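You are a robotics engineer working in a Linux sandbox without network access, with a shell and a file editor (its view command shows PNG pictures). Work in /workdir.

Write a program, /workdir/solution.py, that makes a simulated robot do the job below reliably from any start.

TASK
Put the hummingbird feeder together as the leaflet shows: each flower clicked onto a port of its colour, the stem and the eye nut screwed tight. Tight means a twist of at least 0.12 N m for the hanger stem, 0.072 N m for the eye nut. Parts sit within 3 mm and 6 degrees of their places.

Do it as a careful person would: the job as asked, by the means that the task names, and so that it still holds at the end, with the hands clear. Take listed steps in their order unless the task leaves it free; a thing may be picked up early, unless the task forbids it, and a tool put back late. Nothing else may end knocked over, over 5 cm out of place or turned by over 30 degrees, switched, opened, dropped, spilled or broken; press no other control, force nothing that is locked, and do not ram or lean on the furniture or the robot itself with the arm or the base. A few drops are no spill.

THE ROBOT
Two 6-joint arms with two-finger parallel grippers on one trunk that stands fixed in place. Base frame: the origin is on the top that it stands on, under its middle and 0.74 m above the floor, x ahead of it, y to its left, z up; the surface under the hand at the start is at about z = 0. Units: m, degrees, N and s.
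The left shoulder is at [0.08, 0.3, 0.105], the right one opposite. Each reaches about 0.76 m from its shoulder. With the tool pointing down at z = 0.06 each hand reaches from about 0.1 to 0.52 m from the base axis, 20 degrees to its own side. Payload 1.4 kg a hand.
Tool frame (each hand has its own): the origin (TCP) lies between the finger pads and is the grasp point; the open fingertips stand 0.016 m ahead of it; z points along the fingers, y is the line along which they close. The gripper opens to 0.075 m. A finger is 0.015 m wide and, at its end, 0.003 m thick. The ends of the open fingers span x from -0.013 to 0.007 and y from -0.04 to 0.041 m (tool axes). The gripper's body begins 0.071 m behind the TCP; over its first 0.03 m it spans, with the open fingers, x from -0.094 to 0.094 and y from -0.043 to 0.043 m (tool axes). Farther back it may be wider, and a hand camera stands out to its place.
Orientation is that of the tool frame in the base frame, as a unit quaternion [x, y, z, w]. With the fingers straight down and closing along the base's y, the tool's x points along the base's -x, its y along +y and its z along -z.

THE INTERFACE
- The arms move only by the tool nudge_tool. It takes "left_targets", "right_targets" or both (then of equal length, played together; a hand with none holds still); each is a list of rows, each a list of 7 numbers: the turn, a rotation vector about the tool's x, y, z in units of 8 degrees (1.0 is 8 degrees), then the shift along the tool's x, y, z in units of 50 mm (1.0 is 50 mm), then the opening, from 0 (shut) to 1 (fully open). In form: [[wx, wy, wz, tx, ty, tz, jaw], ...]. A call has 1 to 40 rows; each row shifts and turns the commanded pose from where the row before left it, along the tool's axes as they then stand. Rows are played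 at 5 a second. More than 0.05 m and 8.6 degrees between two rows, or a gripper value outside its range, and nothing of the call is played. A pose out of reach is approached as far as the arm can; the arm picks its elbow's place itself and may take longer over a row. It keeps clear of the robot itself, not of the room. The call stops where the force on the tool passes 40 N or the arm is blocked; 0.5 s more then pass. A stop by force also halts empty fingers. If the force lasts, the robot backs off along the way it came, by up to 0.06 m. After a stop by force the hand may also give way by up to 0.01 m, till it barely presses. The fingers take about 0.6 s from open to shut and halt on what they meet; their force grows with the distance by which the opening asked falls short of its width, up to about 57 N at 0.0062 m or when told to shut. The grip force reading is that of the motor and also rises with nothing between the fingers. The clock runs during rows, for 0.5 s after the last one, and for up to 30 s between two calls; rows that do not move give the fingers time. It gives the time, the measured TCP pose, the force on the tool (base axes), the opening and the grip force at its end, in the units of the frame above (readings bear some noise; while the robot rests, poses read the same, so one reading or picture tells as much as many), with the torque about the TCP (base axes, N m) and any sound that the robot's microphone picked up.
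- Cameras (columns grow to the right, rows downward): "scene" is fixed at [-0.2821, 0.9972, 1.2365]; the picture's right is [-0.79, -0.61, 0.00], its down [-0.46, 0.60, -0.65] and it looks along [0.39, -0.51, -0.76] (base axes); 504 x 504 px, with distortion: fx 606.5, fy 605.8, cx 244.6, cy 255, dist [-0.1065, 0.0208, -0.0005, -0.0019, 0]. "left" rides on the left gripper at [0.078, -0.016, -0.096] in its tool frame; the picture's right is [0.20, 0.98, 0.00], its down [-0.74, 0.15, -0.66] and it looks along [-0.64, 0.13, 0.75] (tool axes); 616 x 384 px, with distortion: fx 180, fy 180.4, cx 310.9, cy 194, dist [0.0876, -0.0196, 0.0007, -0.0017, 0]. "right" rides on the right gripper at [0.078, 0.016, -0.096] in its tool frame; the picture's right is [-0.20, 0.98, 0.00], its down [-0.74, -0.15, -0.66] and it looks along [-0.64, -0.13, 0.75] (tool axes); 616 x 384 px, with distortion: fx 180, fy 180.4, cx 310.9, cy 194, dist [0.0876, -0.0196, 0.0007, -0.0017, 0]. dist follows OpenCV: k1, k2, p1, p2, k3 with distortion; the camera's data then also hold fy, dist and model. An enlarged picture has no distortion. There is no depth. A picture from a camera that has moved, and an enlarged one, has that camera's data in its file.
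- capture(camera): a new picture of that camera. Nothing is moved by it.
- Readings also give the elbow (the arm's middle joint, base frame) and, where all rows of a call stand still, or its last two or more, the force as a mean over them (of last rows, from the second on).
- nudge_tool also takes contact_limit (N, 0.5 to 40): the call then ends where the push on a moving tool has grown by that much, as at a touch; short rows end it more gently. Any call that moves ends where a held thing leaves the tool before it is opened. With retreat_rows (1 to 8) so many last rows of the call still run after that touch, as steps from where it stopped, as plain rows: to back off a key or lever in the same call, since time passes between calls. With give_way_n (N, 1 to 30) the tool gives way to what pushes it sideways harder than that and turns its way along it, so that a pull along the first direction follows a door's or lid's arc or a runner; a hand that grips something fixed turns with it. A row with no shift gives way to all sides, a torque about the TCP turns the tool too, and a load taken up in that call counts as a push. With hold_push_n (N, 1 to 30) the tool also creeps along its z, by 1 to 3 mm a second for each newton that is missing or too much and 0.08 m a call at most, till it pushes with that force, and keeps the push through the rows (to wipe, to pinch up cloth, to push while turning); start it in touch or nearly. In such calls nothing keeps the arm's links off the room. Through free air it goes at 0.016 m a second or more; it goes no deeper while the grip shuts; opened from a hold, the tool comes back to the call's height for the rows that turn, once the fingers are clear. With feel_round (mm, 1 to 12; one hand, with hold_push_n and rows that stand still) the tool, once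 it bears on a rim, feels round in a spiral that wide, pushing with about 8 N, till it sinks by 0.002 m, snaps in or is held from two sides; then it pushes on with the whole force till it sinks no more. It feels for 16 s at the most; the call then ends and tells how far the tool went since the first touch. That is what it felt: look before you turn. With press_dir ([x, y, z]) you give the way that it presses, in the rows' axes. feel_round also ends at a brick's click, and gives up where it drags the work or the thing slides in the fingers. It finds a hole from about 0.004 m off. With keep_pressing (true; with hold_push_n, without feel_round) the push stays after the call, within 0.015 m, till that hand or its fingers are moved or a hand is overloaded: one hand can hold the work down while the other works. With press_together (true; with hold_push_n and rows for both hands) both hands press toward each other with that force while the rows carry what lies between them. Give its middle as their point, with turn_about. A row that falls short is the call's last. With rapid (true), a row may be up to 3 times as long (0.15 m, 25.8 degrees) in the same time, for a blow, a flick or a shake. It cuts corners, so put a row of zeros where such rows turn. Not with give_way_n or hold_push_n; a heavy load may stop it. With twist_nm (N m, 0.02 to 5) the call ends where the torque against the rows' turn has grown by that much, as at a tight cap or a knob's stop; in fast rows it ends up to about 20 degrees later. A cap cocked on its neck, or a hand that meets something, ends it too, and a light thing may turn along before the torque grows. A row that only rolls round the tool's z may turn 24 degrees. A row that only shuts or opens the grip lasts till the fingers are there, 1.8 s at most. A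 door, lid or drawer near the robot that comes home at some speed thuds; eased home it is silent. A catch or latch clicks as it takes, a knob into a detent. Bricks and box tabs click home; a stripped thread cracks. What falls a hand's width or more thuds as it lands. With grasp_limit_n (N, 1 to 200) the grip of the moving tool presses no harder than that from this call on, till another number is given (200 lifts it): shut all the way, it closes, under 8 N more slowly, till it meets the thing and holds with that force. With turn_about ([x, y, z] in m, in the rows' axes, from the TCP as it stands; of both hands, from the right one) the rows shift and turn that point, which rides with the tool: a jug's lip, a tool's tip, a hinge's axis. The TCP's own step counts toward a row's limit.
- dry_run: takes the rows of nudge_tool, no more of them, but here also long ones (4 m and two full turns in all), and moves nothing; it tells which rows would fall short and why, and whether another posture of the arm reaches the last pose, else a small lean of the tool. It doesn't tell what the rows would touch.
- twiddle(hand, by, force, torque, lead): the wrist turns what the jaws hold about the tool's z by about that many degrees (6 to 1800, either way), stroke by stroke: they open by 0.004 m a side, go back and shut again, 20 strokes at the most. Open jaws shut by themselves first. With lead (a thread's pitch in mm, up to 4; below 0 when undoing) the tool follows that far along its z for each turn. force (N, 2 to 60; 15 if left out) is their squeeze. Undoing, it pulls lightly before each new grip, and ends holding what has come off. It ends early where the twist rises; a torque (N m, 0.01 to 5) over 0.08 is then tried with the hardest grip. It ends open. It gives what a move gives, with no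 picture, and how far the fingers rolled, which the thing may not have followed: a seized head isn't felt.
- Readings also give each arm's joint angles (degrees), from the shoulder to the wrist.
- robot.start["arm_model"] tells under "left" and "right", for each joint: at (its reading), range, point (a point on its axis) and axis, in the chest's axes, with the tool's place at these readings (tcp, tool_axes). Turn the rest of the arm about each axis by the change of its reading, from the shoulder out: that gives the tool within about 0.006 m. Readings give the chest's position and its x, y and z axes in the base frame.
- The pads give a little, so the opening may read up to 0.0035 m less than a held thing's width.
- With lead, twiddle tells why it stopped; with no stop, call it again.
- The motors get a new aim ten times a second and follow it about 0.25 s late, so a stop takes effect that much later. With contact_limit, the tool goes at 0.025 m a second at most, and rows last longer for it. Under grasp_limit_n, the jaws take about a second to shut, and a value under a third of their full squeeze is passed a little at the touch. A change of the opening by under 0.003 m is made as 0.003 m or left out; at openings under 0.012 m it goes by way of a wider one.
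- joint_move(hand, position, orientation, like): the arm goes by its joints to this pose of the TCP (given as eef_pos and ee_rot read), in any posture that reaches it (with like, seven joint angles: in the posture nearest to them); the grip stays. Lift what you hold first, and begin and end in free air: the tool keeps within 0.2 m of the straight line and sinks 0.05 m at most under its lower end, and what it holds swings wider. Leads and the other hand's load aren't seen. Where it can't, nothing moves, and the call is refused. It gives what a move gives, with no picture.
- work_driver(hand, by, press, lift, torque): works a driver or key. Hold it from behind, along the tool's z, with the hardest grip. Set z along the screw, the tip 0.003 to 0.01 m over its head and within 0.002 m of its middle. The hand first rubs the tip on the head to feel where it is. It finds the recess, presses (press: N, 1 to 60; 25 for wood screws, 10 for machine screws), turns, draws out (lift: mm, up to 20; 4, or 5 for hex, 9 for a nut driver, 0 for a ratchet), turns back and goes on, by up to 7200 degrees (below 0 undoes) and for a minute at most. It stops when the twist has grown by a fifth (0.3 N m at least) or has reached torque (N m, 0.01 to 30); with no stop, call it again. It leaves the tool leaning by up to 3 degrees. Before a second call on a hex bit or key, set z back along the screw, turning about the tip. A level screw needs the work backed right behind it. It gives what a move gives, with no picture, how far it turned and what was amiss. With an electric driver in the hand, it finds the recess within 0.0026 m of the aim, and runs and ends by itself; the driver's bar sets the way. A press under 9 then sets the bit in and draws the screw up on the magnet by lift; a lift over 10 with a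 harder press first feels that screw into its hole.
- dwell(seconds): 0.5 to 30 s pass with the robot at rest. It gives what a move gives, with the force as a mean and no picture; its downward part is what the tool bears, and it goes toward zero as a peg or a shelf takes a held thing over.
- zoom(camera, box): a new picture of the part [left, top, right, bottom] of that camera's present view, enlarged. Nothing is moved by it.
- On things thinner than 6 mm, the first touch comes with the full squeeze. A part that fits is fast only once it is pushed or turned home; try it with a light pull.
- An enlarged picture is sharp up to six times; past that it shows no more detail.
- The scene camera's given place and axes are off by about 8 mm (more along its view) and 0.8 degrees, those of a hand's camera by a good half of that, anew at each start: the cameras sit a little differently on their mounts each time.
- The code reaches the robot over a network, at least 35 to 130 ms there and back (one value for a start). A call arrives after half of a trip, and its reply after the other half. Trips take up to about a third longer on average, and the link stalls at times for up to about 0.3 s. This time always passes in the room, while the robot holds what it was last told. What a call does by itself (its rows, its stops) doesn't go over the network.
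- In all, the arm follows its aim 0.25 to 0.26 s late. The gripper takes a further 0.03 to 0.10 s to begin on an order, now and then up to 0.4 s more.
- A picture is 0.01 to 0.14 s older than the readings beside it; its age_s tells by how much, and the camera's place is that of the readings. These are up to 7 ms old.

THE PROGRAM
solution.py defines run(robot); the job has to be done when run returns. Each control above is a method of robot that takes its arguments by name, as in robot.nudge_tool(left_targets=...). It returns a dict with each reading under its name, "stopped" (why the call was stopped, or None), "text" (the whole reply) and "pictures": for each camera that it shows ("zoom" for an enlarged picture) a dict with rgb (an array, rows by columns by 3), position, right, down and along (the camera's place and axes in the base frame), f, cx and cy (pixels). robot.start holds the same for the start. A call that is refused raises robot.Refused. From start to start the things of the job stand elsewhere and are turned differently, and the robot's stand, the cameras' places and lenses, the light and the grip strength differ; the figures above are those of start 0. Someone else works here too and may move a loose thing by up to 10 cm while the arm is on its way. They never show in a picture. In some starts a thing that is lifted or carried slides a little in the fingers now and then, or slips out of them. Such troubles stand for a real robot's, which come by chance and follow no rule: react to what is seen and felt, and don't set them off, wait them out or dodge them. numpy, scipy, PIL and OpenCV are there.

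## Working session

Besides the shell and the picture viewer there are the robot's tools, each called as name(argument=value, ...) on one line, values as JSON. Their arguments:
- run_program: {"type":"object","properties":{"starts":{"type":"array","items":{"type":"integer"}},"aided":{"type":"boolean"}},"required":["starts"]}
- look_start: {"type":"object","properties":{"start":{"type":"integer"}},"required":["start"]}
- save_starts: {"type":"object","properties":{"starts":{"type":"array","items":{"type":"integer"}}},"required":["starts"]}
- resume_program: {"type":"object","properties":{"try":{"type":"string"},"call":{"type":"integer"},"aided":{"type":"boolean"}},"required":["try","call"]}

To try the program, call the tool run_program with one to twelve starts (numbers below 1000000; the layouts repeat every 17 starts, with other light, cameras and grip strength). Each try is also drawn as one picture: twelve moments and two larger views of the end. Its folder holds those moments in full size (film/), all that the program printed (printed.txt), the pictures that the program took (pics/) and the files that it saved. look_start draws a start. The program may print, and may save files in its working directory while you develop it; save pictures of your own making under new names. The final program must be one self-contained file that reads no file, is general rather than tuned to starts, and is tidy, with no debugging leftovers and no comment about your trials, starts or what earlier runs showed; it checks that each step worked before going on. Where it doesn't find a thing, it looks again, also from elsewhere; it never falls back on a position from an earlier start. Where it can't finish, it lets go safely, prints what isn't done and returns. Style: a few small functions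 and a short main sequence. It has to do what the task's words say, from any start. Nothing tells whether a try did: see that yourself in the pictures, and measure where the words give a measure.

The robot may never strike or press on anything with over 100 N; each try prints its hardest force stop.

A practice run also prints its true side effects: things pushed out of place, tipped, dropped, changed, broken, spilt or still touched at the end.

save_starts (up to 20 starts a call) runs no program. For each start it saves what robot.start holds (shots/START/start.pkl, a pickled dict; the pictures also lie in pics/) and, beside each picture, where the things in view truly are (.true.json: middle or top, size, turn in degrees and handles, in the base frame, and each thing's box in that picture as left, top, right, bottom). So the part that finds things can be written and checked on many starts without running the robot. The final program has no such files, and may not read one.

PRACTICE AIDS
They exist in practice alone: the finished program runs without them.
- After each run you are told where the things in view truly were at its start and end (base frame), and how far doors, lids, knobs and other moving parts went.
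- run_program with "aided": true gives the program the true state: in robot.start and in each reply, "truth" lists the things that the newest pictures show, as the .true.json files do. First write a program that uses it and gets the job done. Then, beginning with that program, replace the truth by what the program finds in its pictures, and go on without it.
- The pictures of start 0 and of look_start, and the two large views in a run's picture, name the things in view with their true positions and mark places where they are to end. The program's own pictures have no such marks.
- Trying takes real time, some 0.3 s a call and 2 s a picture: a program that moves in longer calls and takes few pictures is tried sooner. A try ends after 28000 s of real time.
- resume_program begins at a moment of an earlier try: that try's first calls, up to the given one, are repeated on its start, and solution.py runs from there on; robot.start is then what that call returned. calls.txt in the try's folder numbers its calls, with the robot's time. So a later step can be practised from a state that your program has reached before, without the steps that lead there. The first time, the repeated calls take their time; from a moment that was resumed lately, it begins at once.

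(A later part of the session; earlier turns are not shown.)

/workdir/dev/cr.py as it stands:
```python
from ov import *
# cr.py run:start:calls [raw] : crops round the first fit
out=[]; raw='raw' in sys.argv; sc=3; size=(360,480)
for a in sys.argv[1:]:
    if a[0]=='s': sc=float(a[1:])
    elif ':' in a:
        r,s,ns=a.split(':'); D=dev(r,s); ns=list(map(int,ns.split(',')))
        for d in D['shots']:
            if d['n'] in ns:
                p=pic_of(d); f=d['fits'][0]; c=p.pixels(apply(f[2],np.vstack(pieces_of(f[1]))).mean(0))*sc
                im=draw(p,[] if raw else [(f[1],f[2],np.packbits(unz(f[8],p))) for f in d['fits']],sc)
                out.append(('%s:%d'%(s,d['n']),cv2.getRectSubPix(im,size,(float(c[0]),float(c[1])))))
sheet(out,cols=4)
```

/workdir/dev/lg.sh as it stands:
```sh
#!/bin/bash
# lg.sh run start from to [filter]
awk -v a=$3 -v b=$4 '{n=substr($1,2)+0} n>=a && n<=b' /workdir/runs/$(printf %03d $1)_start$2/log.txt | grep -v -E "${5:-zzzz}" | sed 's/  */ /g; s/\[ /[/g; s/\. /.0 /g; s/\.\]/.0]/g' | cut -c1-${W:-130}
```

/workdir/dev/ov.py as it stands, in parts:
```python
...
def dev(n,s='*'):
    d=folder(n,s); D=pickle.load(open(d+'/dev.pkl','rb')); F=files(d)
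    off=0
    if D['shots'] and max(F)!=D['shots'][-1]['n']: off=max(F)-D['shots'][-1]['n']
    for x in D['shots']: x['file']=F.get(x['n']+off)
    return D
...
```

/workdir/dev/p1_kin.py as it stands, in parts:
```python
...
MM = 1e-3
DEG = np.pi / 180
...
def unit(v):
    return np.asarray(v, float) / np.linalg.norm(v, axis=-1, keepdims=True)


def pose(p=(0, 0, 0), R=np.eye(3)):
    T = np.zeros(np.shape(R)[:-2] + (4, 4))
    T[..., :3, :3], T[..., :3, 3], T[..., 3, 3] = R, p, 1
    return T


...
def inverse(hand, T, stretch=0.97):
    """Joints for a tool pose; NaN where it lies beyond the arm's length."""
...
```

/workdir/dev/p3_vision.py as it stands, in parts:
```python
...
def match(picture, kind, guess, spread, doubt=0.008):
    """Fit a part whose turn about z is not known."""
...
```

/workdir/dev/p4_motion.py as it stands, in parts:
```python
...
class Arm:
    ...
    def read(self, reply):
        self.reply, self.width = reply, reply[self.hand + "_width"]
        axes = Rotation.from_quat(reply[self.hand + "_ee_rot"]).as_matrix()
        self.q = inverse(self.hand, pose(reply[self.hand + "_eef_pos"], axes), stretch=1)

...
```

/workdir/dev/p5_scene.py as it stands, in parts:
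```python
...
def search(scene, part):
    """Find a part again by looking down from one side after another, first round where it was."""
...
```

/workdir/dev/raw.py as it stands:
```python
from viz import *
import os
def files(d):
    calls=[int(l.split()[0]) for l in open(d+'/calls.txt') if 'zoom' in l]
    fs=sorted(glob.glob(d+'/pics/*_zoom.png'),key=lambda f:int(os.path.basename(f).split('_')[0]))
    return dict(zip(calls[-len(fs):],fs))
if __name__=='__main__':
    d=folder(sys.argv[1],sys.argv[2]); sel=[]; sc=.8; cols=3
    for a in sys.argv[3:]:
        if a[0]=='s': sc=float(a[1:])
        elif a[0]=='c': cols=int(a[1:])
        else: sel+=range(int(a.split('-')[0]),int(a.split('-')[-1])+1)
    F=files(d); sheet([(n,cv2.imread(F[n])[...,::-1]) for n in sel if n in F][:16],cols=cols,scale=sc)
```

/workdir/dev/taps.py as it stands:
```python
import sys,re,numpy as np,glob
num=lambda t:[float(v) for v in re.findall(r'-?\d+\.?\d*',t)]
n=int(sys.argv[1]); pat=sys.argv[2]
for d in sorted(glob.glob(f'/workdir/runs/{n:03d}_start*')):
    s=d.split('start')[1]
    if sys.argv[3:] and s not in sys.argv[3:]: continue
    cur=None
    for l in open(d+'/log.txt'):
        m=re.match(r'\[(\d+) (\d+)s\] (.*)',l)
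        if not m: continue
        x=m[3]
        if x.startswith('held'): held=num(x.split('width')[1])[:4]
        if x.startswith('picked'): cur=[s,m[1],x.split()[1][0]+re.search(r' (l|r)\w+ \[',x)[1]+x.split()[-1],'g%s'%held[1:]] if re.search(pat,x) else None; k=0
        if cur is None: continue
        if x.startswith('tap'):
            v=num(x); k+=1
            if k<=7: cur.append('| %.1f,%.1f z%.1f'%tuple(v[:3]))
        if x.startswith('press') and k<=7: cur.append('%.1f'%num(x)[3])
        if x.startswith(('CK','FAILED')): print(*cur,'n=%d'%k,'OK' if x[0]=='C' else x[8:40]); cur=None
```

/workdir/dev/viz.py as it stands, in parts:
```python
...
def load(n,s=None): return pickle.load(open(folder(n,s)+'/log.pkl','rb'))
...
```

```bash
cd /workdir/dev; ./lg.sh 26 59 318 345 "creep"; ./lg.sh 26 51 360 400 "creep"; ./lg.sh 26 51 660 715 "creep"
```

```text
[318 404s] travel left [63.0 44.0 -33.0 -29.0 -2.0 0.0] lean 16
[319 404s] look sealing ring True [274.8 732.9 2.8] tilt [-0.2 -0.5]
[321 406s] look sealing ring True [274.2 733.1 4.1] tilt [-0.0 -0.7]
[322 408s] felt [274.6 734.2 3.0 ]
[327 414s] held 0.89 width 20.9 [3.7 0.7 18.3] tilt [-0.4 -0.4]
[329 415s] held 0.89 width 20.9 [3.7 0.7 18.2] tilt [-0.3 -0.6]
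[329 415s] picked sealing ring left [274.6 734.2] lean 16
[330 423s] travel left [-58.0 9.0 6.0 -32.0 -1.0 3.0] lean 15
[331 423s] held 1.00 width 20.9 [3.7 0.6 18.3] tilt [-0.4 -1.3]
[331 423s] look basin True [242.3 18.2 0.7] tilt [-0.5 0.5]
[331 423s] bring left [-58.0 9.0 7.0 -32.0 -1.0 3.0] lean 15 w 20.9
[333 425s] held 1.00 width 20.9 [3.7 0.6 18.3] tilt [-2.1 0.8]
[333 425s] look basin True [244.2 18.7 1.5] tilt [-0.5 0.7]
[336 428s] held 1.00 width 20.9 [3.7 0.3 18.4] tilt [-0.8 0.9]
[336 428s] look basin True [243.6 18.4 0.5] tilt [-0.3 0.7]
[338 430s] aligned [-0.0 0.2 22.4] tilt [0.0 0.1] F [-1.0, -0.8, 2.1]
[339 432s] tap [-0.6 0.1 18.7] tilt [0.2 0.1] F [-0.6, -0.7, 8.5]
[342 435s] held 1.00 width 20.9 [3.7 0.5 18.4] tilt [-1.7 0.4]
[342 435s] look basin True [242.8 17.6 1.8] tilt [-0.5 0.6]
[345 438s] held 1.00 width 20.9 [3.7 0.4 18.4] tilt [-1.8 0.5]
[345 438s] look basin True [241.8 17.5 0.8] tilt [-0.4 0.7]
[361 444s] travel left [108.0 -10.0 39.0 -28.0 1.0 7.0] lean 1
[362 444s] look sealing ring True [10.8 468.0 0.7] tilt [0.1 0.2]
[364 446s] look sealing ring True [12.0 468.5 0.5] tilt [-0.1 0.2]
[365 448s] felt [11.7 468.9 -0.4]
[369 452s] held 0.96 width 20.9 [0.0 0.6 16.8] tilt [0.1 -0.3]
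[371 454s] held 0.94 width 20.9 [0.0 0.6 16.7] tilt [-0.1 0.2]
[371 454s] picked sealing ring left [11.7 468.9] lean 0
[372 461s] travel left [-58.0 24.0 -12.0 -11.0 -0.0 -30.0] lean 0
[373 461s] held 0.99 width 20.9 [-0.0 0.4 19.7] tilt [0.6 -0.3]
[373 461s] look basin True [253.8 19.2 0.6] tilt [-0.0 0.3]
[373 461s] bring left [-58.0 24.0 -11.0 -12.0 -0.0 -29.0] lean 0 w 20.9
[375 463s] held 1.00 width 20.9 [-0.0 0.5 19.9] tilt [-1.4 -0.1]
[375 463s] look basin True [253.0 18.9 1.3] tilt [-0.2 0.3]
[378 465s] held 1.00 width 20.9 [-0.0 0.4 19.9] tilt [-1.2 0.1]
[378 465s] look basin True [252.2 18.0 0.8] tilt [-0.1 0.3]
[382 470s] held 1.00 width 20.9 [-0.0 0.4 19.9] tilt [-1.0 -1.1]
[382 470s] look basin True [253.2 18.9 1.5] tilt [-0.3 0.2]
[385 472s] held 1.00 width 20.9 [-0.0 0.4 19.9] tilt [-1.1 0.4]
[385 472s] look basin True [253.3 19.1 0.7] tilt [-0.0 0.4]
[387 475s] aligned [0.2 -0.2 22.5] tilt [0.2 0.2] F [-0.6, -0.2, 1.2]
[388 477s] tap [-1.0 -0.8 18.9] tilt [0.3 0.4] F [2.1, -3.4, 8.2]
[391 479s] held 1.00 width 20.9 [-0.0 0.4 19.5] tilt [-1.6 0.7]
[391 479s] look basin True [253.0 18.5 1.4] tilt [-0.3 0.3]
[394 482s] held 1.00 width 20.9 [-0.1 0.4 19.4] tilt [-1.4 -0.1]
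[394 482s] look basin True [252.9 18.7 0.8] tilt [-0.2 0.2]
[396 485s] aligned [0.7 -0.4 22.9] tilt [1.2 -1.6] F [-0.8, 1.9, 1.4]
[397 486s] tap [1.7 0.8 11.9] tilt [0.8 -1.9] F [1.0, -0.8, 1.5]
[398 488s] slid [1.2 1.4 -0.4] tilt [0.3 -0.6] F [-0.3, -2.8, 7.7]
[660 840s] look eye nut True [318.7 295.2 0.1] tilt [-0.5 0.1]
[662 842s] look eye nut True [318.0 295.1 0.1] tilt [0.0 0.1]
[663 844s] felt [318.2 295.1 -0.1]
[668 849s] held 0.94 width 24.5 [1.3 0.3 17.9] tilt [0.1 0.1]
[670 850s] held 0.95 width 24.5 [1.3 0.3 17.9] tilt [0.5 0.0 ]
[670 850s] picked eye nut left [318.2 295.1] lean 23
[671 854s] travel left [-55.0 6.0 -15.0 -13.0 5.0 10.0] lean 23
[672 854s] held 0.81 width 24.5 [2.1 0.3 20.0 ] tilt [0.6 -0.1]
[672 854s] look basin True [255.2 28.3 -0.6] tilt [0.5 -0.3]
[672 854s] bring left [-55.0 7.0 -15.0 -13.0 5.0 10.0] lean 23 w 24.5
[674 856s] held 0.96 width 24.5 [1.8 0.2 19.3] tilt [-1.0 -0.9]
[674 856s] look basin True [254.2 27.5 0.1] tilt [0.5 -0.3]
[677 858s] held 0.95 width 24.5 [1.8 0.1 19.3] tilt [0.2 -0.5]
[677 858s] look basin True [254.4 27.2 -0.1] tilt [0.7 -0.2]
[679 861s] aligned [-0.0 0.9 12.2] tilt [0.3 0.1] F [-1.3, 0.0, 2.0]
[680 862s] tap [0.2 0.7 12.0 ] tilt [0.0 0.1] F [0.3, -1.3, 9.0]
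[683 865s] held 1.00 width 24.5 [1.8 0.1 19.2] tilt [-0.9 0.1]
[683 865s] look basin True [254.4 27.4 0.0 ] tilt [0.4 -0.3]
[686 868s] held 0.93 width 24.5 [1.8 0.0 19.3] tilt [-0.3 -0.9]
[686 868s] look basin True [253.9 27.3 0.0 ] tilt [0.6 -0.4]
[688 871s] aligned [1.9 0.5 12.6] tilt [-0.2 -1.1] F [0.1, 0.3, 0.5]
[689 872s] tap [2.2 -0.2 11.8] tilt [-0.6 -1.0 ] F [0.6, -0.8, 8.0]
[692 875s] held 0.95 width 24.5 [1.8 0.1 19.3] tilt [-1.1 -1.0 ]
[692 875s] look basin True [253.5 27.0 0.2] tilt [0.5 -0.2]
[695 878s] held 0.95 width 24.5 [1.9 0.1 19.4] tilt [0.3 -0.2]
[695 878s] look basin True [254.7 27.8 -0.2] tilt [0.6 -0.3]
[697 880s] aligned [-1.1 0.3 12.6] tilt [-0.1 -0.1] F [-0.8, 0.0, 1.0]
[698 882s] tap [-0.4 -0.9 5.2] tilt [0.5 0.1] F [0.3, -0.8, 4.1]
[699 883s] slid [-0.2 -1.0 5.2] tilt [-0.9 0.2] F [2.8, -1.8, 4.7]
[702 886s] look basin True [254.1 27.8 0.2] tilt [0.7 -0.3]
[702 886s] CK 15 mount eye nut real 2077 cpu 74
[703 889s] travel left [-58.0 10.0 -15.0 -7.0 20.0 54.0] lean 24
[704 889s] look basin True [253.6 26.7 0.9] tilt [0.5 0.3]
[710 898s] twist False 12 [0.04, 0.03, 0.09] 0.06 203.8
[713 902s] look basin True [253.4 27.1 0.9] tilt [0.5 0.1]
```

```bash
cd /workdir/dev; python3 cr.py s3 26:59:321,327,329,331,336 26:51:364,369,371,378,668,672,677
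```

```text
(no output)
```

View /tmp/a.png

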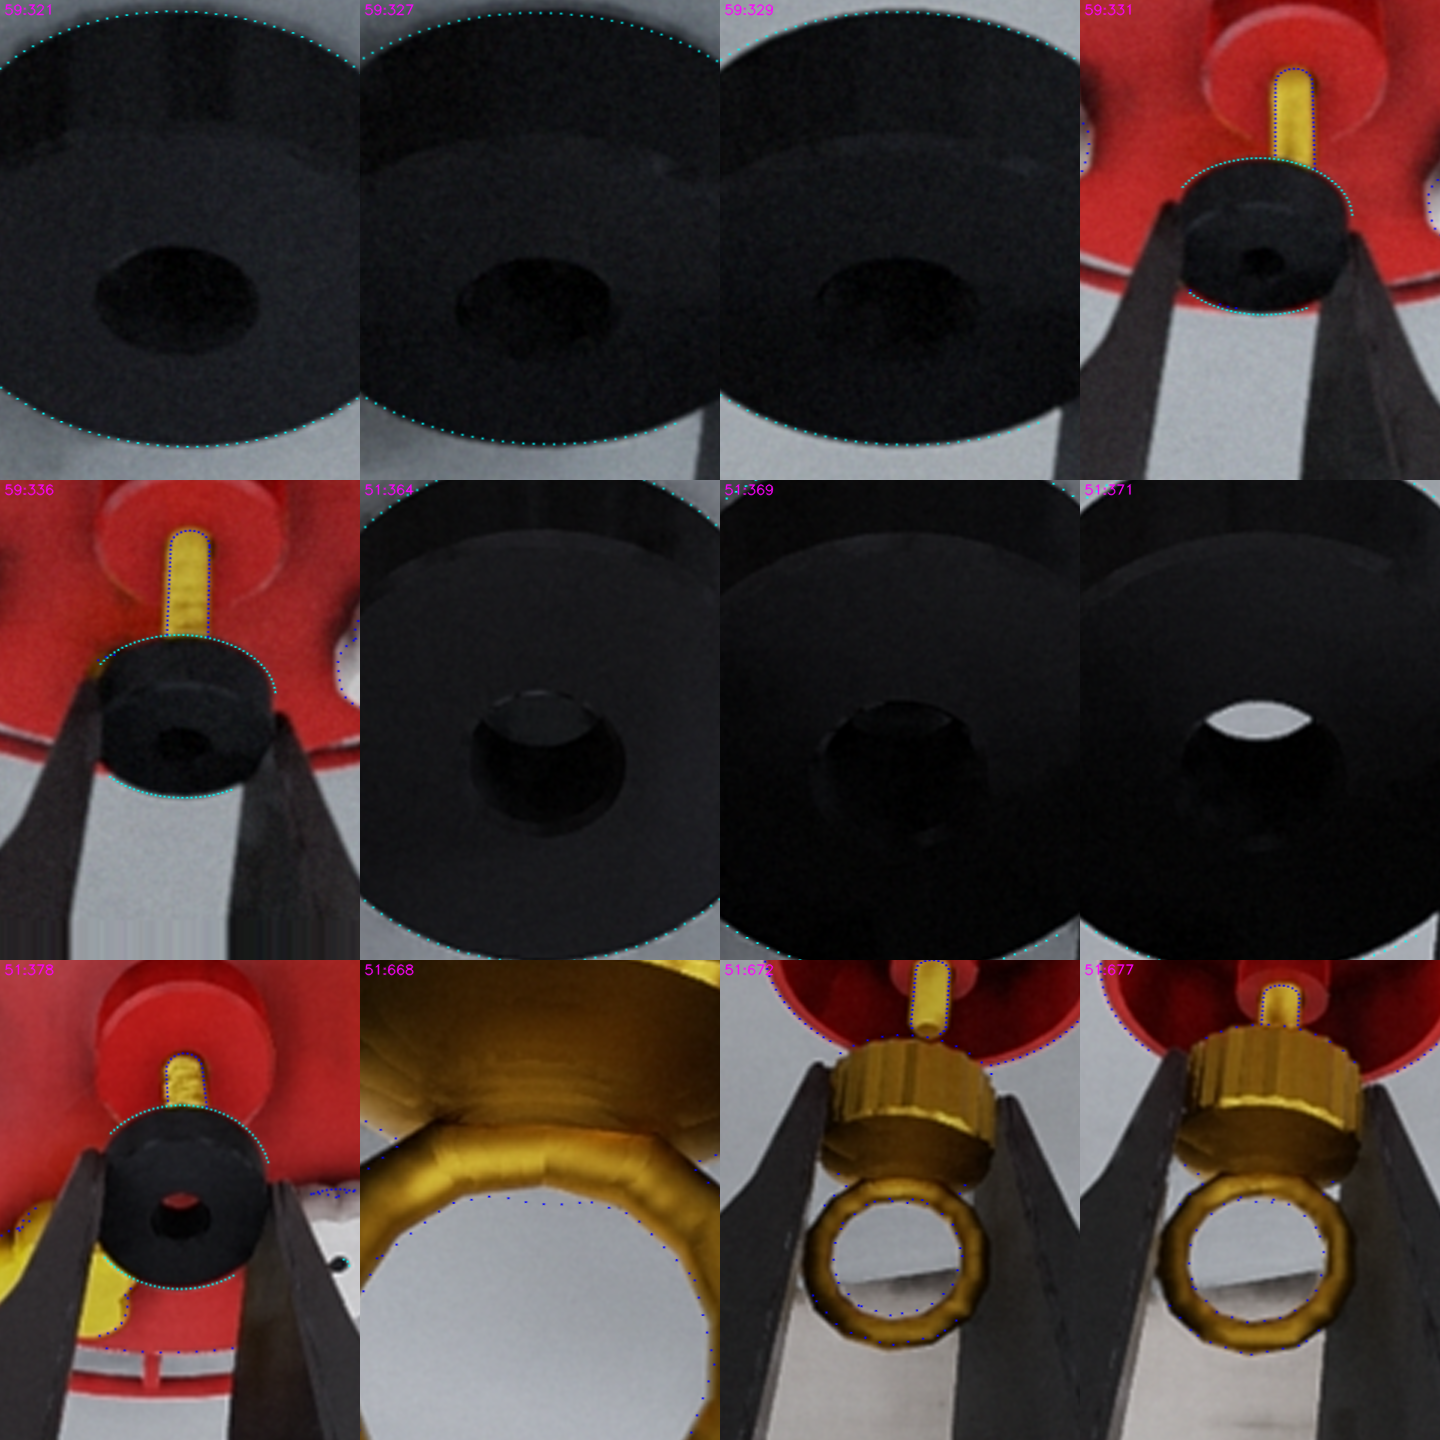

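```bash
cd /workdir/dev; cat > t50.py <<'E'
import sys,re,numpy as np,glob,collections
num=lambda t:[float(v) for v in re.findall(r'-?\d+\.?\d*',t)]
R=collections.defaultdict(list)
for d in sorted(glob.glob(f'/workdir/runs/{int(sys.argv[1]):03d}_start*')):
    kind=None
    for l in open(d+'/log.txt'):
        m=re.match(r'\[(\d+) (\d+)s\] (.*)',l)
        if not m: continue
        x=m[3]
        if x.startswith('look') and 'basin' not in x: seen=num(x)[2]
        if x.startswith('felt'): fd=num(x)[2]-seen
        if x.startswith('picked'): kind=re.search(r'picked (.*) (left|right)',x)[1].split()[-1]; kind=x.split()[1] if kind in('ring','nut') else kind; lean=int(round(float(x.split()[-1])/8)*8); last=None; n=0
        if x.startswith('tap'): tap=num(x)[:3]; n+=1
        if x.startswith(('click True','slid')) and kind: last=num(x)[:3]
        if x.startswith('CK') and kind and last: R[kind,lean].append([*tap,*last,fd if kind in('flower','sealing','eye') else 0,n]); kind=None
np.set_printoptions(precision=1,suppress=True,linewidth=200)
for k in sorted(R): a=np.array(R[k]); print(k,len(a),'tap,final,felt-seen,n',a.mean(0),'sd',a.std(0))
E
python3 t50.py 26; python3 taps.py 26 flower | grep -v "n=1 OK" | cut -c1-300
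```

```text
('cover', 0) 9 tap,final,felt-seen,n [-0.1 -0.  35.4 -0.6 -0.1  0.5  0.   1. ] sd [0.5 0.3 1.3 0.4 0.6 0.4 0.  0. ]
('cover', 8) 2 tap,final,felt-seen,n [ 0.1 -0.1 35.2 -0.7 -0.1  2.2  0.   1.5] sd [0.3 0.1 0.  0.2 0.7 0.3 0.  0.5]
('eye', 24) 7 tap,final,felt-seen,n [-0.7 -0.3  5.4 -0.7 -0.9  5.5 -0.1  1.6] sd [0.6 0.4 0.5 0.5 0.4 0.5 0.2 0.9]
('flower', 0) 37 tap,final,felt-seen,n [-0.1 -0.   5.2 -0.4 -0.1 -1.4 -1.2  1. ] sd [0.4 0.3 0.6 0.5 0.4 0.6 1.6 0. ]
('flower', 8) 10 tap,final,felt-seen,n [-0.1  0.1  5.3 -0.4 -0.  -0.8 -2.   1.1] sd [0.7 0.4 0.6 0.8 0.4 0.6 1.1 0.3]
('flower', 16) 12 tap,final,felt-seen,n [-0.2  0.2  6.  -0.4  0.1 -0.5 -1.6  1. ] sd [0.5 0.4 0.6 0.6 0.2 0.5 1.1 0. ]
('guard', 24) 4 tap,final,felt-seen,n [ 1.6  0.2 44.9  0.6  0.3  1.1  0.   1.5] sd [0.8 0.6 0.9 0.7 0.9 0.6 0.  0.5]
('guard', 32) 3 tap,final,felt-seen,n [ 0.9  0.  42.3  0.9 -0.1  0.4  0.   1.3] sd [1.  0.1 1.1 0.9 1.2 0.1 0.  0.5]
('guard', 40) 1 tap,final,felt-seen,n [-0.4  0.4 44.4 -0.5 -0.6  0.   0.   1. ] sd [0. 0. 0. 0. 0. 0. 0. 0.]
('moat', 24) 8 tap,final,felt-seen,n [ 0.3 -0.  29.8  0.4  0.2  1.   0.   1.4] sd [0.9 0.4 0.8 0.8 0.6 0.4 0.  1. ]
('perch', 0) 11 tap,final,felt-seen,n [ 0.1 -0.1  5.9 -0.  -0.3  0.4  0.   1. ] sd [0.6 0.5 1.3 0.8 0.7 0.4 0.  0. ]
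('perch', 8) 1 tap,final,felt-seen,n [-1.   0.3  4.6 -1.1  0.1 -0.1  0.   1. ] sd [0. 0. 0. 0. 0. 0. 0. 0.]
('sealing', 0) 5 tap,final,felt-seen,n [ 1.2  0.3 12.5  1.   0.2 -0.9 -0.4  1.8] sd [0.6 0.3 0.6 0.3 0.6 0.3 0.3 0.4]
('sealing', 8) 1 tap,final,felt-seen,n [ 0.7  0.4 13.4  0.7  0.5 -0.1  0.1  2. ] sd [0. 0. 0. 0. 0. 0. 0. 0.]
('sealing', 16) 3 tap,final,felt-seen,n [ 2.9  0.2 13.1  2.5 -0.5 -0.5 -0.5  6. ] sd [0.4 0.1 0.5 0.3 1.2 1.  0.4 0. ]
('stem', 8) 1 tap,final,felt-seen,n [-2.5  0.3  7.6 -2.6 -0.6  6.7  0.   3. ] sd [0. 0. 0. 0. 0. 0. 0. 0.]
('stem', 16) 8 tap,final,felt-seen,n [ 0.1  0.1  6.2  0.4 -0.4  5.4  0.   1.2] sd [0.7 0.5 0.8 0.6 1.  0.6 0.  0.7]
51 262 wl8 g[4.3, 0.4, 17.7] | -1.0,0.6 z6.4 5.4 | 0.4,-0.1 z5.0 1.5 -3.1 n=2 OK
52 110 yr1 g[-0.1, -0.5, 20.7] | -1.0,0.3 z5.2 4.3 3.6 2.8 -0.8 n=1 the flower does not click on
54 285 wr16 g[0.3, 0.5, 22.2] | -1.8,-1.1 z11.0 8.9 | -0.2,0.3 z10.5 8.7 | -3.2,0.0 z9.0 4.9 | -2.1,0.1 z9.0 5.2 | -0.7,-2.1 z10.5 8.6 | 1.3,-1.3 z10.0 8.2 | -6.0,-1.2 z10.9 8.9 n=7 the white flower does not go on
54 467 wr9 g[1.3, -0.3, 18.2] | -0.9,-5.3 z5.6 4.4 3.5 1.1 -3.2 n=1 the flower does not click on
54 513 wr1 g[0.6, -0.2, 18.2] | -2.9,-0.4 z6.1 4.7 3.8 1.8 -2.9 n=1 the flower does not click on
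```

```bash
cd /workdir/dev; cat > t51.py <<'E'
from ov import *
import collections
R=collections.defaultdict(list)
for d in sorted(glob.glob('/workdir/runs/026_start*')):
    s=d.split('start')[1]; D=dev(26,s); L=open(d+'/log.txt').read().split('\n'); S={x['n']:x for x in D['shots']}
    for i,l in enumerate(L):
        if '] felt' in l:
            h=[x for x in L[i+1:i+6] if '] held' in x]; pk=[x for x in L[i+1:i+8] if '] picked' in x]
            if not h or not pk: continue
            x=S[int(h[0][1:].split()[0])]; f=x['fits'][0]; T,G=f[2],f[4]
            felt=np.array([float(v) for v in re.findall(r'-?\d+\.?\d*',l.split('felt')[1])])*MM
            away=unit((felt-x['camera'][:3,3])*(1,1,0)); lean=round(float(pk[0].split()[-1])/8)*8
            R[pk[0].split()[3],lean].append((T[:3,3]-felt)@away*1e3)
for k in sorted(R): print(k,np.round(R[k],1) if len(R[k])<9 else (np.mean(R[k]).round(2),np.std(R[k]).round(2)))
E
python3 t51.py; ./lg.sh 26 54 268 300 "creep";  ./lg.sh 26 54 425 545 "creep|look basin"; ./lg.sh 26 52 100 128
```

```text
('eye', 24) [ 0.2  1.1  0.4 -1.2  1.3  1.   4.1]
('sealing', 0) [-0.   0.7 -1.1  0.3  2.3]
('sealing', 8) [0.4]
('sealing', 16) [2.6 2.3 0.6]
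('white', 0) (np.float64(0.45), np.float64(1.15))
('white', 8) [ 0.8  0.6 -0.4 -0.8 -1.9  0.3  0.1  0.7]
('white', 16) [ 0.6 -1.1 -0.1 -1.4 -0.5  1.1 -1.5  1.5]
('white', 24) [0.1]
('white', 32) [-2.2]
('yellow', 0) (np.float64(0.44), np.float64(0.88))
('yellow', 8) [2.2 0.  3. ]
('yellow', 16) [-0.7 -0.6  0.9  0.2 -0.1]
('yellow', 32) [ 3.2 -4.8]
('yellow', 40) [ 4.9 -4.5]
[268 347s] ~ nudge_tool None heard: snap
[268 347s] press 16 [-0.2 -0.0 -2.2] tilt [-0.0 0.0] F [0.2, 1.7, 16.4]
[269 349s] click True [-0.3 0.2 -1.1] tilt [0.0 0.1] F [0.3, -1.4, 2.8]
[272 351s] look basin True [241.6 16.7 0.3] tilt [-0.7 -0.4]
[272 351s] CK 7 mount white flower real 792 cpu 59
[274 356s] travel right [-25.0 62.0 -59.0 -6.0 -16.0 99.0] lean 16
[275 356s] look white flower True [498.2 -606.2 7.3] tilt [-0.0 -0.0]
[277 358s] look white flower True [499.1 -605.1 8.4] tilt [-0.0 -0.0]
[278 360s] felt [499.3 -604.8 7.5]
[283 364s] held 1.00 width 25.7 [0.3 0.5 22.2] tilt [-0.0 -0.0]
[285 366s] held 1.00 width 25.7 [0.3 0.5 22.2] tilt [0.5 -0.5]
[285 366s] picked white flower right [499.3 -604.8] lean 16
[286 372s] travel right [84.0 31.0 -13.0 -14.0 -15.0 65.0] lean 17
[287 372s] held 1.00 width 25.7 [0.3 0.4 22.4] tilt [-1.0 0.1]
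[287 372s] look basin True [242.2 16.5 0.4] tilt [-0.5 0.4]
[287 372s] bring right [84.0 31.0 -12.0 -15.0 -16.0 65.0] lean 17 w 25.7
[289 374s] held 1.00 width 25.7 [0.2 0.4 22.5] tilt [0.4 0.3]
[289 374s] look basin True [244.1 15.0 1.4] tilt [-0.4 0.4]
[292 377s] held 1.00 width 25.7 [0.3 0.4 22.4] tilt [1.0 -0.5]
[292 377s] look basin True [244.1 15.8 0.9] tilt [-0.4 0.3]
[296 381s] held 1.00 width 25.7 [0.2 0.4 22.5] tilt [1.3 -0.4]
[296 381s] look basin True [244.8 14.4 1.6] tilt [-0.6 0.5]
[299 383s] held 1.00 width 25.7 [0.2 0.4 22.5] tilt [0.2 0.3]
[299 383s] look basin True [242.6 16.2 0.6] tilt [-0.5 0.4]
[426 530s] look white flower True [338.8 -299.1 5.7] tilt [-0.0 0.0]
[426 530s] put down
[428 532s] travel right [-2.0 10.0 17.0 -28.0 -0.0 -23.0] lean 0
[429 532s] look white flower True [340.0 -298.2 4.2] tilt [-0.0 0.0]
[431 533s] look white flower True [339.6 -296.7 3.1] tilt [-0.0 0.0]
[432 535s] felt [341.0 -297.6 0.2]
[437 540s] held 1.00 width 26.4 [-1.0 -0.1 17.4] tilt [-0.0 0.0]
[439 541s] held 1.00 width 26.4 [-1.0 -0.1 17.4] tilt [0.3 0.2]
[439 541s] picked white flower right [341.0 -297.6] lean 1
[440 546s] travel right [72.0 34.0 -21.0 -14.0 -0.0 19.0] lean 1
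[441 546s] held 1.00 width 26.4 [-1.0 -0.3 17.7] tilt [-0.3 0.1]
[441 546s] bring right [72.0 33.0 -19.0 -15.0 -0.0 19.0] lean 1 w 26.4
[443 547s] held 1.00 width 26.4 [-1.0 -0.2 17.7] tilt [0.4 -0.9]
[446 550s] held 1.00 width 26.4 [-1.0 -0.2 17.6] tilt [0.2 -0.3]
[448 553s] aligned [0.5 -0.1 9.8] tilt [0.9 0.6] F [-1.1, -6.1, -1.2]
[449 554s] tap [0.4 0.2 5.8] tilt [1.5 0.5] F [-1.6, -6.6, 0.5]
[450 556s] press 9 [0.5 0.7 3.1] tilt [2.0 0.5] F [0.0, -1.9, 9.3]
[451 557s] ~ nudge_tool None heard: snap
[451 557s] press 16 [0.5 0.8 -3.0 ] tilt [2.3 0.3] F [0.7, -0.3, 19.2]
[452 559s] click True [-0.1 0.1 -0.9] tilt [2.4 0.5] F [-0.9, -2.9, 0.2]
[455 562s] CK 8 mount white flower real 1529 cpu 64
[457 568s] travel right [-65.0 43.0 -30.0 -21.0 1.0 11.0] lean 8
[458 568s] look white flower True [245.4 -701.5 4.6] tilt [-0.0 0.0]
[460 569s] look white flower True [247.8 -700.6 4.6] tilt [-0.0 0.0]
[461 571s] felt [248.9 -702.7 1.7]
[465 574s] held 1.00 width 26.2 [1.3 -0.3 18.3] tilt [-0.0 0.0]
[467 576s] held 1.00 width 26.2 [1.3 -0.3 18.2] tilt [-0.3 0.6]
[467 576s] picked white flower right [248.9 -702.7] lean 9
[468 582s] travel right [57.0 32.0 -18.0 -22.0 0.0 2.0] lean 8
[469 582s] held 1.00 width 26.2 [1.3 -0.4 18.5] tilt [-0.4 0.2]
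[469 582s] bring right [57.0 32.0 -18.0 -22.0 0.0 2.0] lean 8 w 26.2
[471 584s] held 1.00 width 26.2 [1.3 -0.4 18.4] tilt [0.7 -0.8]
[474 587s] held 1.00 width 26.2 [1.3 -0.4 18.4] tilt [-0.2 -0.8]
[478 591s] held 1.00 width 26.2 [1.3 -0.4 18.4] tilt [0.5 -1.8]
[481 594s] held 1.00 width 26.2 [1.3 -0.3 18.4] tilt [-0.3 -0.7]
[485 598s] held 1.00 width 26.2 [1.3 -0.4 18.4] tilt [0.3 -1.7]
[488 601s] held 1.00 width 26.2 [1.3 -0.4 18.4] tilt [-0.0 -0.7]
[490 604s] aligned [-0.7 -5.4 8.8] tilt [0.1 -0.8] F [-1.0, -1.1, 1.2]
[491 605s] tap [-0.9 -5.3 5.6] tilt [0.1 -0.8] F [1.3, 1.6, 7.1]
[492 607s] press 9 [-1.3 -5.0 4.4] tilt [0.2 -0.8] F [1.4, 1.3, 14.2]
[493 608s] press 16 [-1.2 -4.4 3.5] tilt [0.3 -0.9] F [0.3, 1.3, 19.5]
[494 609s] press 23 [-3.3 -5.0 1.1] tilt [0.3 -0.9] F [-1.7, -0.5, 26.4]
[495 611s] press 29 [-4.1 -4.8 -3.2] tilt [0.9 -0.9] F [0.3, 0.2, 29.1]
[497 615s] FAILED: the flower does not click on
[498 619s] travel right [2.0 4.0 27.0 -40.0 0.0 2.0] lean 8
[499 621s] slid [-271.0 -193.6 -48.8] tilt [0.2 -1.1] F [0.1, 1.7, 6.8]
[502 624s] look white flower True [333.9 -299.1 4.3] tilt [-0.0 0.0]
[502 624s] put down
[504 626s] travel right [-3.0 9.0 19.0 -29.0 -0.0 -30.0] lean 0
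[505 626s] look white flower True [334.1 -297.5 4.0 ] tilt [-0.0 0.0]
[507 627s] look white flower True [334.1 -295.9 3.3] tilt [-0.0 0.0]
[508 629s] felt [335.5 -297.1 0.2]
[511 632s] held 1.00 width 26.2 [0.6 -0.2 18.2] tilt [-0.0 0.0]
[513 633s] held 1.00 width 26.2 [0.6 -0.2 18.2] tilt [-0.6 -0.1]
[513 633s] picked white flower right [335.5 -297.1] lean 1
[514 639s] travel right [62.0 34.0 -21.0 -14.0 -0.0 61.0] lean 1
[515 639s] held 1.00 width 26.2 [0.6 -0.3 18.5] tilt [-0.2 0.5]
[515 639s] bring right [63.0 34.0 -21.0 -14.0 -0.0 61.0] lean 1 w 26.2
[517 641s] held 1.00 width 26.2 [0.6 -0.3 18.4] tilt [0.4 -1.6]
[520 643s] held 1.00 width 26.2 [0.6 -0.4 18.5] tilt [0.3 -0.3]
[524 648s] held 1.00 width 26.2 [0.6 -0.3 18.4] tilt [0.3 -1.8]
[527 650s] held 1.00 width 26.2 [0.6 -0.3 18.5] tilt [0.1 -0.6]
[531 654s] held 1.00 width 26.2 [0.6 -0.3 18.5] tilt [0.3 -2.0 ]
[534 657s] held 1.00 width 26.2 [0.6 -0.3 18.5] tilt [0.8 -0.8]
[536 660s] aligned [-2.6 -1.6 9.8] tilt [-1.4 -0.4] F [-0.8, 0.5, 1.8]
[537 661s] tap [-2.9 -0.4 6.1] tilt [-1.3 -0.6] F [0.0, 2.9, 7.4]
[538 663s] press 9 [-2.2 0.1 4.7] tilt [-1.6 -0.7] F [-0.7, 3.5, 16.4]
[539 664s] press 16 [-1.9 0.3 3.8] tilt [-1.7 -0.7] F [-0.2, 1.1, 21.3]
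[540 666s] press 23 [-2.5 1.5 1.8] tilt [-1.6 -0.9] F [-2.0, -0.9, 25.3]
[541 667s] press 29 [-2.8 2.7 -2.9] tilt [-1.4 -1.5] F [-0.9, -0.2, 29.6]
[543 671s] FAILED: the flower does not click on
[544 676s] travel right [3.0 11.0 20.0 -31.0 0.0 5.0] lean 1
[545 678s] slid [-285.4 164.0 -48.7] tilt [-0.8 -0.5] F [1.0, 1.2, 7.0]
[100 128s] look yellow flower True [292.4 -476.5 1.7] tilt [-0.0 0.0]
[102 130s] look yellow flower True [292.1 -476.3 1.3] tilt [-0.0 0.0]
[103 132s] felt [292.5 -476.8 0.3]
[108 136s] held 1.00 width 26.3 [-0.1 -0.5 20.7] tilt [-0.0 0.0]
[110 138s] held 1.00 width 26.3 [-0.1 -0.5 20.7] tilt [0.2 -0.2]
[110 138s] picked yellow flower right [292.5 -476.8] lean 1
[111 144s] travel right [67.0 26.0 -10.0 -15.0 2.0 -6.0] lean 1
[112 144s] held 1.00 width 26.3 [-0.0 -0.6 20.8] tilt [-0.8 0.7]
[112 144s] look basin True [242.2 17.6 0.4] tilt [-0.2 0.3]
[112 144s] bring right [67.0 26.0 -9.0 -16.0 1.0 -6.0] lean 1 w 26.3
[114 145s] held 1.00 width 26.3 [-0.0 -0.6 20.8] tilt [0.4 -0.3]
[114 145s] look basin True [243.4 16.4 0.8] tilt [0.1 0.2]
[116 148s] creep [-1.4 -1.0 15.4] tilt [-0.1 -0.8] F [-0.1, 0.0, 1.3]
[117 148s] held 1.00 width 26.3 [-0.0 -0.5 20.8] tilt [0.7 -0.3]
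[117 148s] look basin True [243.2 16.7 -0.1] tilt [0.1 0.2]
[118 149s] creep [0.1 0.3 12.3] tilt [-0.2 -0.9] F [-1.2, -0.1, 1.9]
[119 150s] creep [-0.8 0.2 8.1] tilt [0.6 -0.9] F [-1.6, -0.8, 0.1]
[119 150s] aligned [-0.8 0.2 8.1] tilt [0.6 -0.9] F [-1.6, -0.8, 0.1]
[120 152s] tap [-1.0 0.3 5.2] tilt [0.6 -0.9] F [1.3, 2.1, 5.9]
[121 154s] press 9 [-0.8 0.0 4.3] tilt [0.6 -0.9] F [-0.4, 0.5, 13.8]
[122 155s] press 16 [-0.9 -0.1 3.6] tilt [0.6 -0.9] F [0.1, 2.3, 20.2]
[123 156s] press 23 [-0.6 -0.4 2.8] tilt [0.3 -0.8] F [-2.2, -0.1, 26.6]
[124 158s] press 29 [-2.7 -0.4 -0.8] tilt [0.9 -0.8] F [-1.4, -0.4, 29.6]
[126 162s] FAILED: the flower does not click on
[127 166s] travel right [0.0 15.0 15.0 -29.0 1.0 1.0] lean 2
[128 168s] slid [-207.6 -280.1 -50.5] tilt [-0.2 -0.8] F [2.9, 0.0, 9.6]
```

```bash
cd /workdir/dev; ./lg.sh 26 54 468 491 "held"; python3 - <<'E'
import pickle,numpy as np
np.set_printoptions(precision=2,suppress=True,linewidth=200)
from dv import *
D=pickle.load(open('/workdir/runs/026_start54/dev.pkl','rb'))
for l in D['log']:
    if 274<=l['n']<=283 or 468<=l['n']<=491:
        r=l['r']; q=inverse('right',pose(r['right_eef_pos'],Rotation.from_quat(r['right_ee_rot']).as_matrix()),1); aim,way=l['aims']['right']
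        print(l['n'],r['time_s'],np.array(r['right_eef_pos'])*1e3,r['right_contact_force'],len(l['args'].get('right_targets',[])),'q',q/DEG,'aim-q',(aim-q)/DEG,np.int32(way))
E
```

```text
[468 582s] travel right [57.0 32.0 -18.0 -22.0 0.0 2.0] lean 8
[469 582s] look basin True [243.5 18.0 -1.2] tilt [-0.6 -0.1]
[469 582s] bring right [57.0 32.0 -18.0 -22.0 0.0 2.0] lean 8 w 26.2
[471 584s] look basin True [244.6 17.6 0.2] tilt [-0.4 -0.3]
[473 587s] creep [-1.4 -2.1 14.9] tilt [-0.3 -0.4] F [0.1, -0.8, 1.9]
[474 587s] look basin True [243.0 18.2 -0.9] tilt [-0.6 -0.2]
[475 588s] creep [-1.5 -0.4 12.3] tilt [0.3 -0.5] F [0.2, -1.2, 0.9]
[476 590s] creep [1.2 1.0 9.5] tilt [-0.1 0.1] F [2.1, 0.2, 2.3]
[478 591s] look basin True [244.6 17.7 -0.0 ] tilt [-0.5 -0.4]
[480 594s] creep [-1.2 -1.9 16.4] tilt [-0.2 -0.4] F [0.4, -0.2, 2.7]
[481 594s] look basin True [243.1 17.6 -0.8] tilt [-0.6 -0.1]
[482 596s] creep [-0.2 -0.6 11.6] tilt [-0.2 -0.0 ] F [0.5, -0.3, 1.6]
[483 597s] creep [-1.4 0.3 7.8] tilt [0.2 -0.2] F [-0.7, -2.4, 1.1]
[485 598s] look basin True [244.6 17.8 0.1] tilt [-0.4 -0.4]
[487 601s] creep [-1.9 -5.6 16.2] tilt [-0.1 -0.5] F [-0.7, -0.8, 0.8]
[488 601s] look basin True [244.8 16.7 -0.6] tilt [-0.6 -0.1]
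[489 602s] creep [0.3 -5.3 12.6] tilt [-0.4 -0.8] F [-0.8, 0.8, 1.6]
[490 604s] creep [-0.7 -5.4 8.8] tilt [0.1 -0.8] F [-1.0, -1.1, 1.2]
[490 604s] aligned [-0.7 -5.4 8.8] tilt [0.1 -0.8] F [-1.0, -1.1, 1.2]
[491 605s] tap [-0.9 -5.3 5.6] tilt [0.1 -0.8] F [1.3, 1.6, 7.1]
274 356.2 [ 495.  -598.7   50.1] [-7.3, 3.7, -0.5] 20 q [-25.09  60.85 -55.84  -8.66 -15.39  98.58] aim-q [-0.02  2.56 -3.85  1.5  -1.13 -0.54] [-1  1 -1 -1 -1 -1]
276 357.7 [ 497.1 -594.4   39.3] [8.2, -4.2, 0.4] 4 q [-24.43  59.64 -50.9  -12.69 -15.79  96.98] aim-q [ 0.03 -1.67  0.59  0.33 -0.82 -0.66] [ 1 -1  1 -1 -1 -1]
278 359.5 [ 493.4 -596.6   22.4] [7.7, -2.4, 0.6] 6 q [-24.72  58.95 -45.65 -16.94 -16.13  96.83] aim-q [-0.2  -1.52  1.58 -1.15 -0.46 -0.46] [-1 -1  1 -1 -1 -1]
279 360.7 [ 496.5 -594.9   28.2] [-2.1, 0.9, 0.4] 3 q [-24.4   59.81 -48.62 -14.8  -16.14  96.83] aim-q [ 0.18  1.09  1.1  -0.13  0.78  0.84] [ 1  1 -1  1  1  1]
280 361.9 [ 491.1 -595.7   22.9] [8.5, -3.3, 0.2] 3 q [-24.76  58.9  -45.74 -16.11 -16.08  97.34] aim-q [-0.15 -1.42 -0.06 -0.3   0.72  0.33] [-1 -1  1 -1  1  1]
281 363.1 [ 494.2 -593.4   26.9] [-4.9, 2.2, 0.0] 3 q [-24.49  59.07 -47.08 -15.32 -15.7   96.88] aim-q [ 0.26  1.83 -0.44  0.39  0.34 -0.45] [ 1  1 -1  1  1 -1]
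282 364.1 [ 494.3 -593.3   27.2] [-4.9, 1.2, 1.3] 1 q [-24.42  59.08 -47.11 -15.32 -15.87  96.73] aim-q [ 0.28  1.7  -0.83  0.74  0.79 -0.47] [ 1  1 -1  1  1 -1]
468 582.5 [279.3  38.9  85.3] [0.0, -0.7, 1.6] 29 q [ 57.2   31.85 -18.15 -22.23   0.18   1.62] aim-q [ 0.44  1.14  0.69 -0.48 -0.69 -0.36] [ 1  1  1 -1 -1 -1]
470 584.2 [280.2  32.5  93.5] [1.9, 3.2, -0.5] 4 q [ 56.01  30.4  -17.76 -21.36   1.76   2.33] aim-q [-0.28 -1.52  0.71  0.35  0.66  0.31] [-1 -1  1  1  1  1]
472 585.5 [282.9  39.   89.9] [1.1, -1.0, 2.4] 3 q [ 56.41  30.75 -17.51 -23.26   1.18   2.02] aim-q [ 0.17  1.36  1.13 -0.3  -0.38 -0.6 ] [ 1  1  1 -1 -1 -1]
473 586.8 [282.1  37.   82.3] [0.1, -0.8, 1.9] 4 q [ 56.43  31.06 -16.25 -24.05   0.9    1.72] aim-q [ 0.51  1.49  0.49 -0.41 -0.56 -0.32] [ 1  1  1 -1 -1 -1]
475 588.4 [278.7  38.7  78.8] [0.2, -1.2, 0.9] 4 q [ 57.07  31.63 -16.33 -23.93   0.65   1.72] aim-q [ 0.5   1.19  1.23 -1.34 -0.9  -0.62] [ 1  1  1 -1 -1 -1]
476 589.5 [278.5  41.7  76. ] [2.1, 0.2, 2.3] 3 q [ 57.55  31.71 -15.83 -25.02   0.09   1.74] aim-q [ 0.13  1.29  0.88 -0.51 -0.49 -0.64] [ 1  1  1 -1 -1 -1]
477 591.1 [281.2  35.   97.9] [-0.3, 0.3, -2.4] 5 q [ 55.88  30.03 -18.21 -21.53   2.13   1.8 ] aim-q [-0.08 -1.27 -0.42  0.45  0.22 -0.68] [-1 -1 -1  1  1 -1]
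479 592.6 [281.2  36.7  86.6] [-0.5, -1.8, 0.0] 4 q [ 56.48  30.92 -17.01 -23.1    1.09   2.16] aim-q [ 0.11  1.08  0.82 -0.64 -0.31  0.47] [ 1  1  1 -1 -1  1]
480 593.9 [281.9  37.2  83.7] [0.4, -0.2, 2.7] 4 q [ 56.53  31.06 -16.58 -23.73   0.95   2.44] aim-q [ 0.43  1.38  1.   -0.91 -0.6   0.34] [ 1  1  1 -1 -1  1]
482 595.5 [279.5  39.3  78.1] [0.5, -0.3, 1.6] 4 q [ 57.23  31.38 -15.79 -24.67   0.33   2.41] aim-q [ 0.33  1.49  0.61 -0.46 -0.5   0.66] [ 1  1  1 -1 -1  1]
483 596.6 [278.2  38.8  74.3] [-0.7, -2.4, 1.1] 3 q [ 57.31  31.62 -15.29 -24.96   0.44   2.57] aim-q [ 0.36  1.37  0.36 -0.53 -0.77  0.46] [ 1  1  1 -1 -1  1]
484 598.2 [280.2  35.5  99.2] [-0.3, -0.5, -2.5] 5 q [ 56.15  30.01 -18.48 -21.25   1.85   1.81] aim-q [-0.37 -1.19 -0.25  0.31  0.49 -0.43] [-1 -1 -1  1  1 -1]
486 599.7 [284.   33.8  86.5] [-1.8, -1.4, 0.8] 4 q [ 55.88  30.81 -16.83 -23.07   1.18   2.09] aim-q [-0.06  1.34  0.4  -0.48 -0.36  0.48] [-1  1  1 -1 -1  1]
487 601.0 [285.1  35.   83.5] [-0.7, -0.8, 0.8] 4 q [ 55.89  31.27 -16.85 -23.46   1.08   2.15] aim-q [-0.35  1.33  1.03 -0.99 -0.52  0.57] [-1  1  1 -1 -1  1]
489 602.5 [285.8  36.2  79.3] [-0.8, 0.8, 1.6] 4 q [ 55.9   31.37 -16.05 -24.62   1.08   2.13] aim-q [-0.35  1.42  0.96 -0.59 -0.52  0.58] [-1  1  1 -1 -1  1]
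490 603.7 [285.6  35.4  75.5] [-1.0, -1.1, 1.2] 3 q [ 55.86  31.76 -15.78 -24.76   1.08   2.12] aim-q [-0.3   1.19  0.87 -0.74 -0.52  0.59] [-1  1  1 -1 -1  1]
491 605.1 [285.4  35.3  72.3] [1.3, 1.6, 7.1] 4 q [ 55.87  31.75 -15.03 -25.49   1.08   2.11] aim-q [-0.31  1.39  1.88 -1.89 -0.52  0.61] [-1  1  1 -1 -1  1]
```

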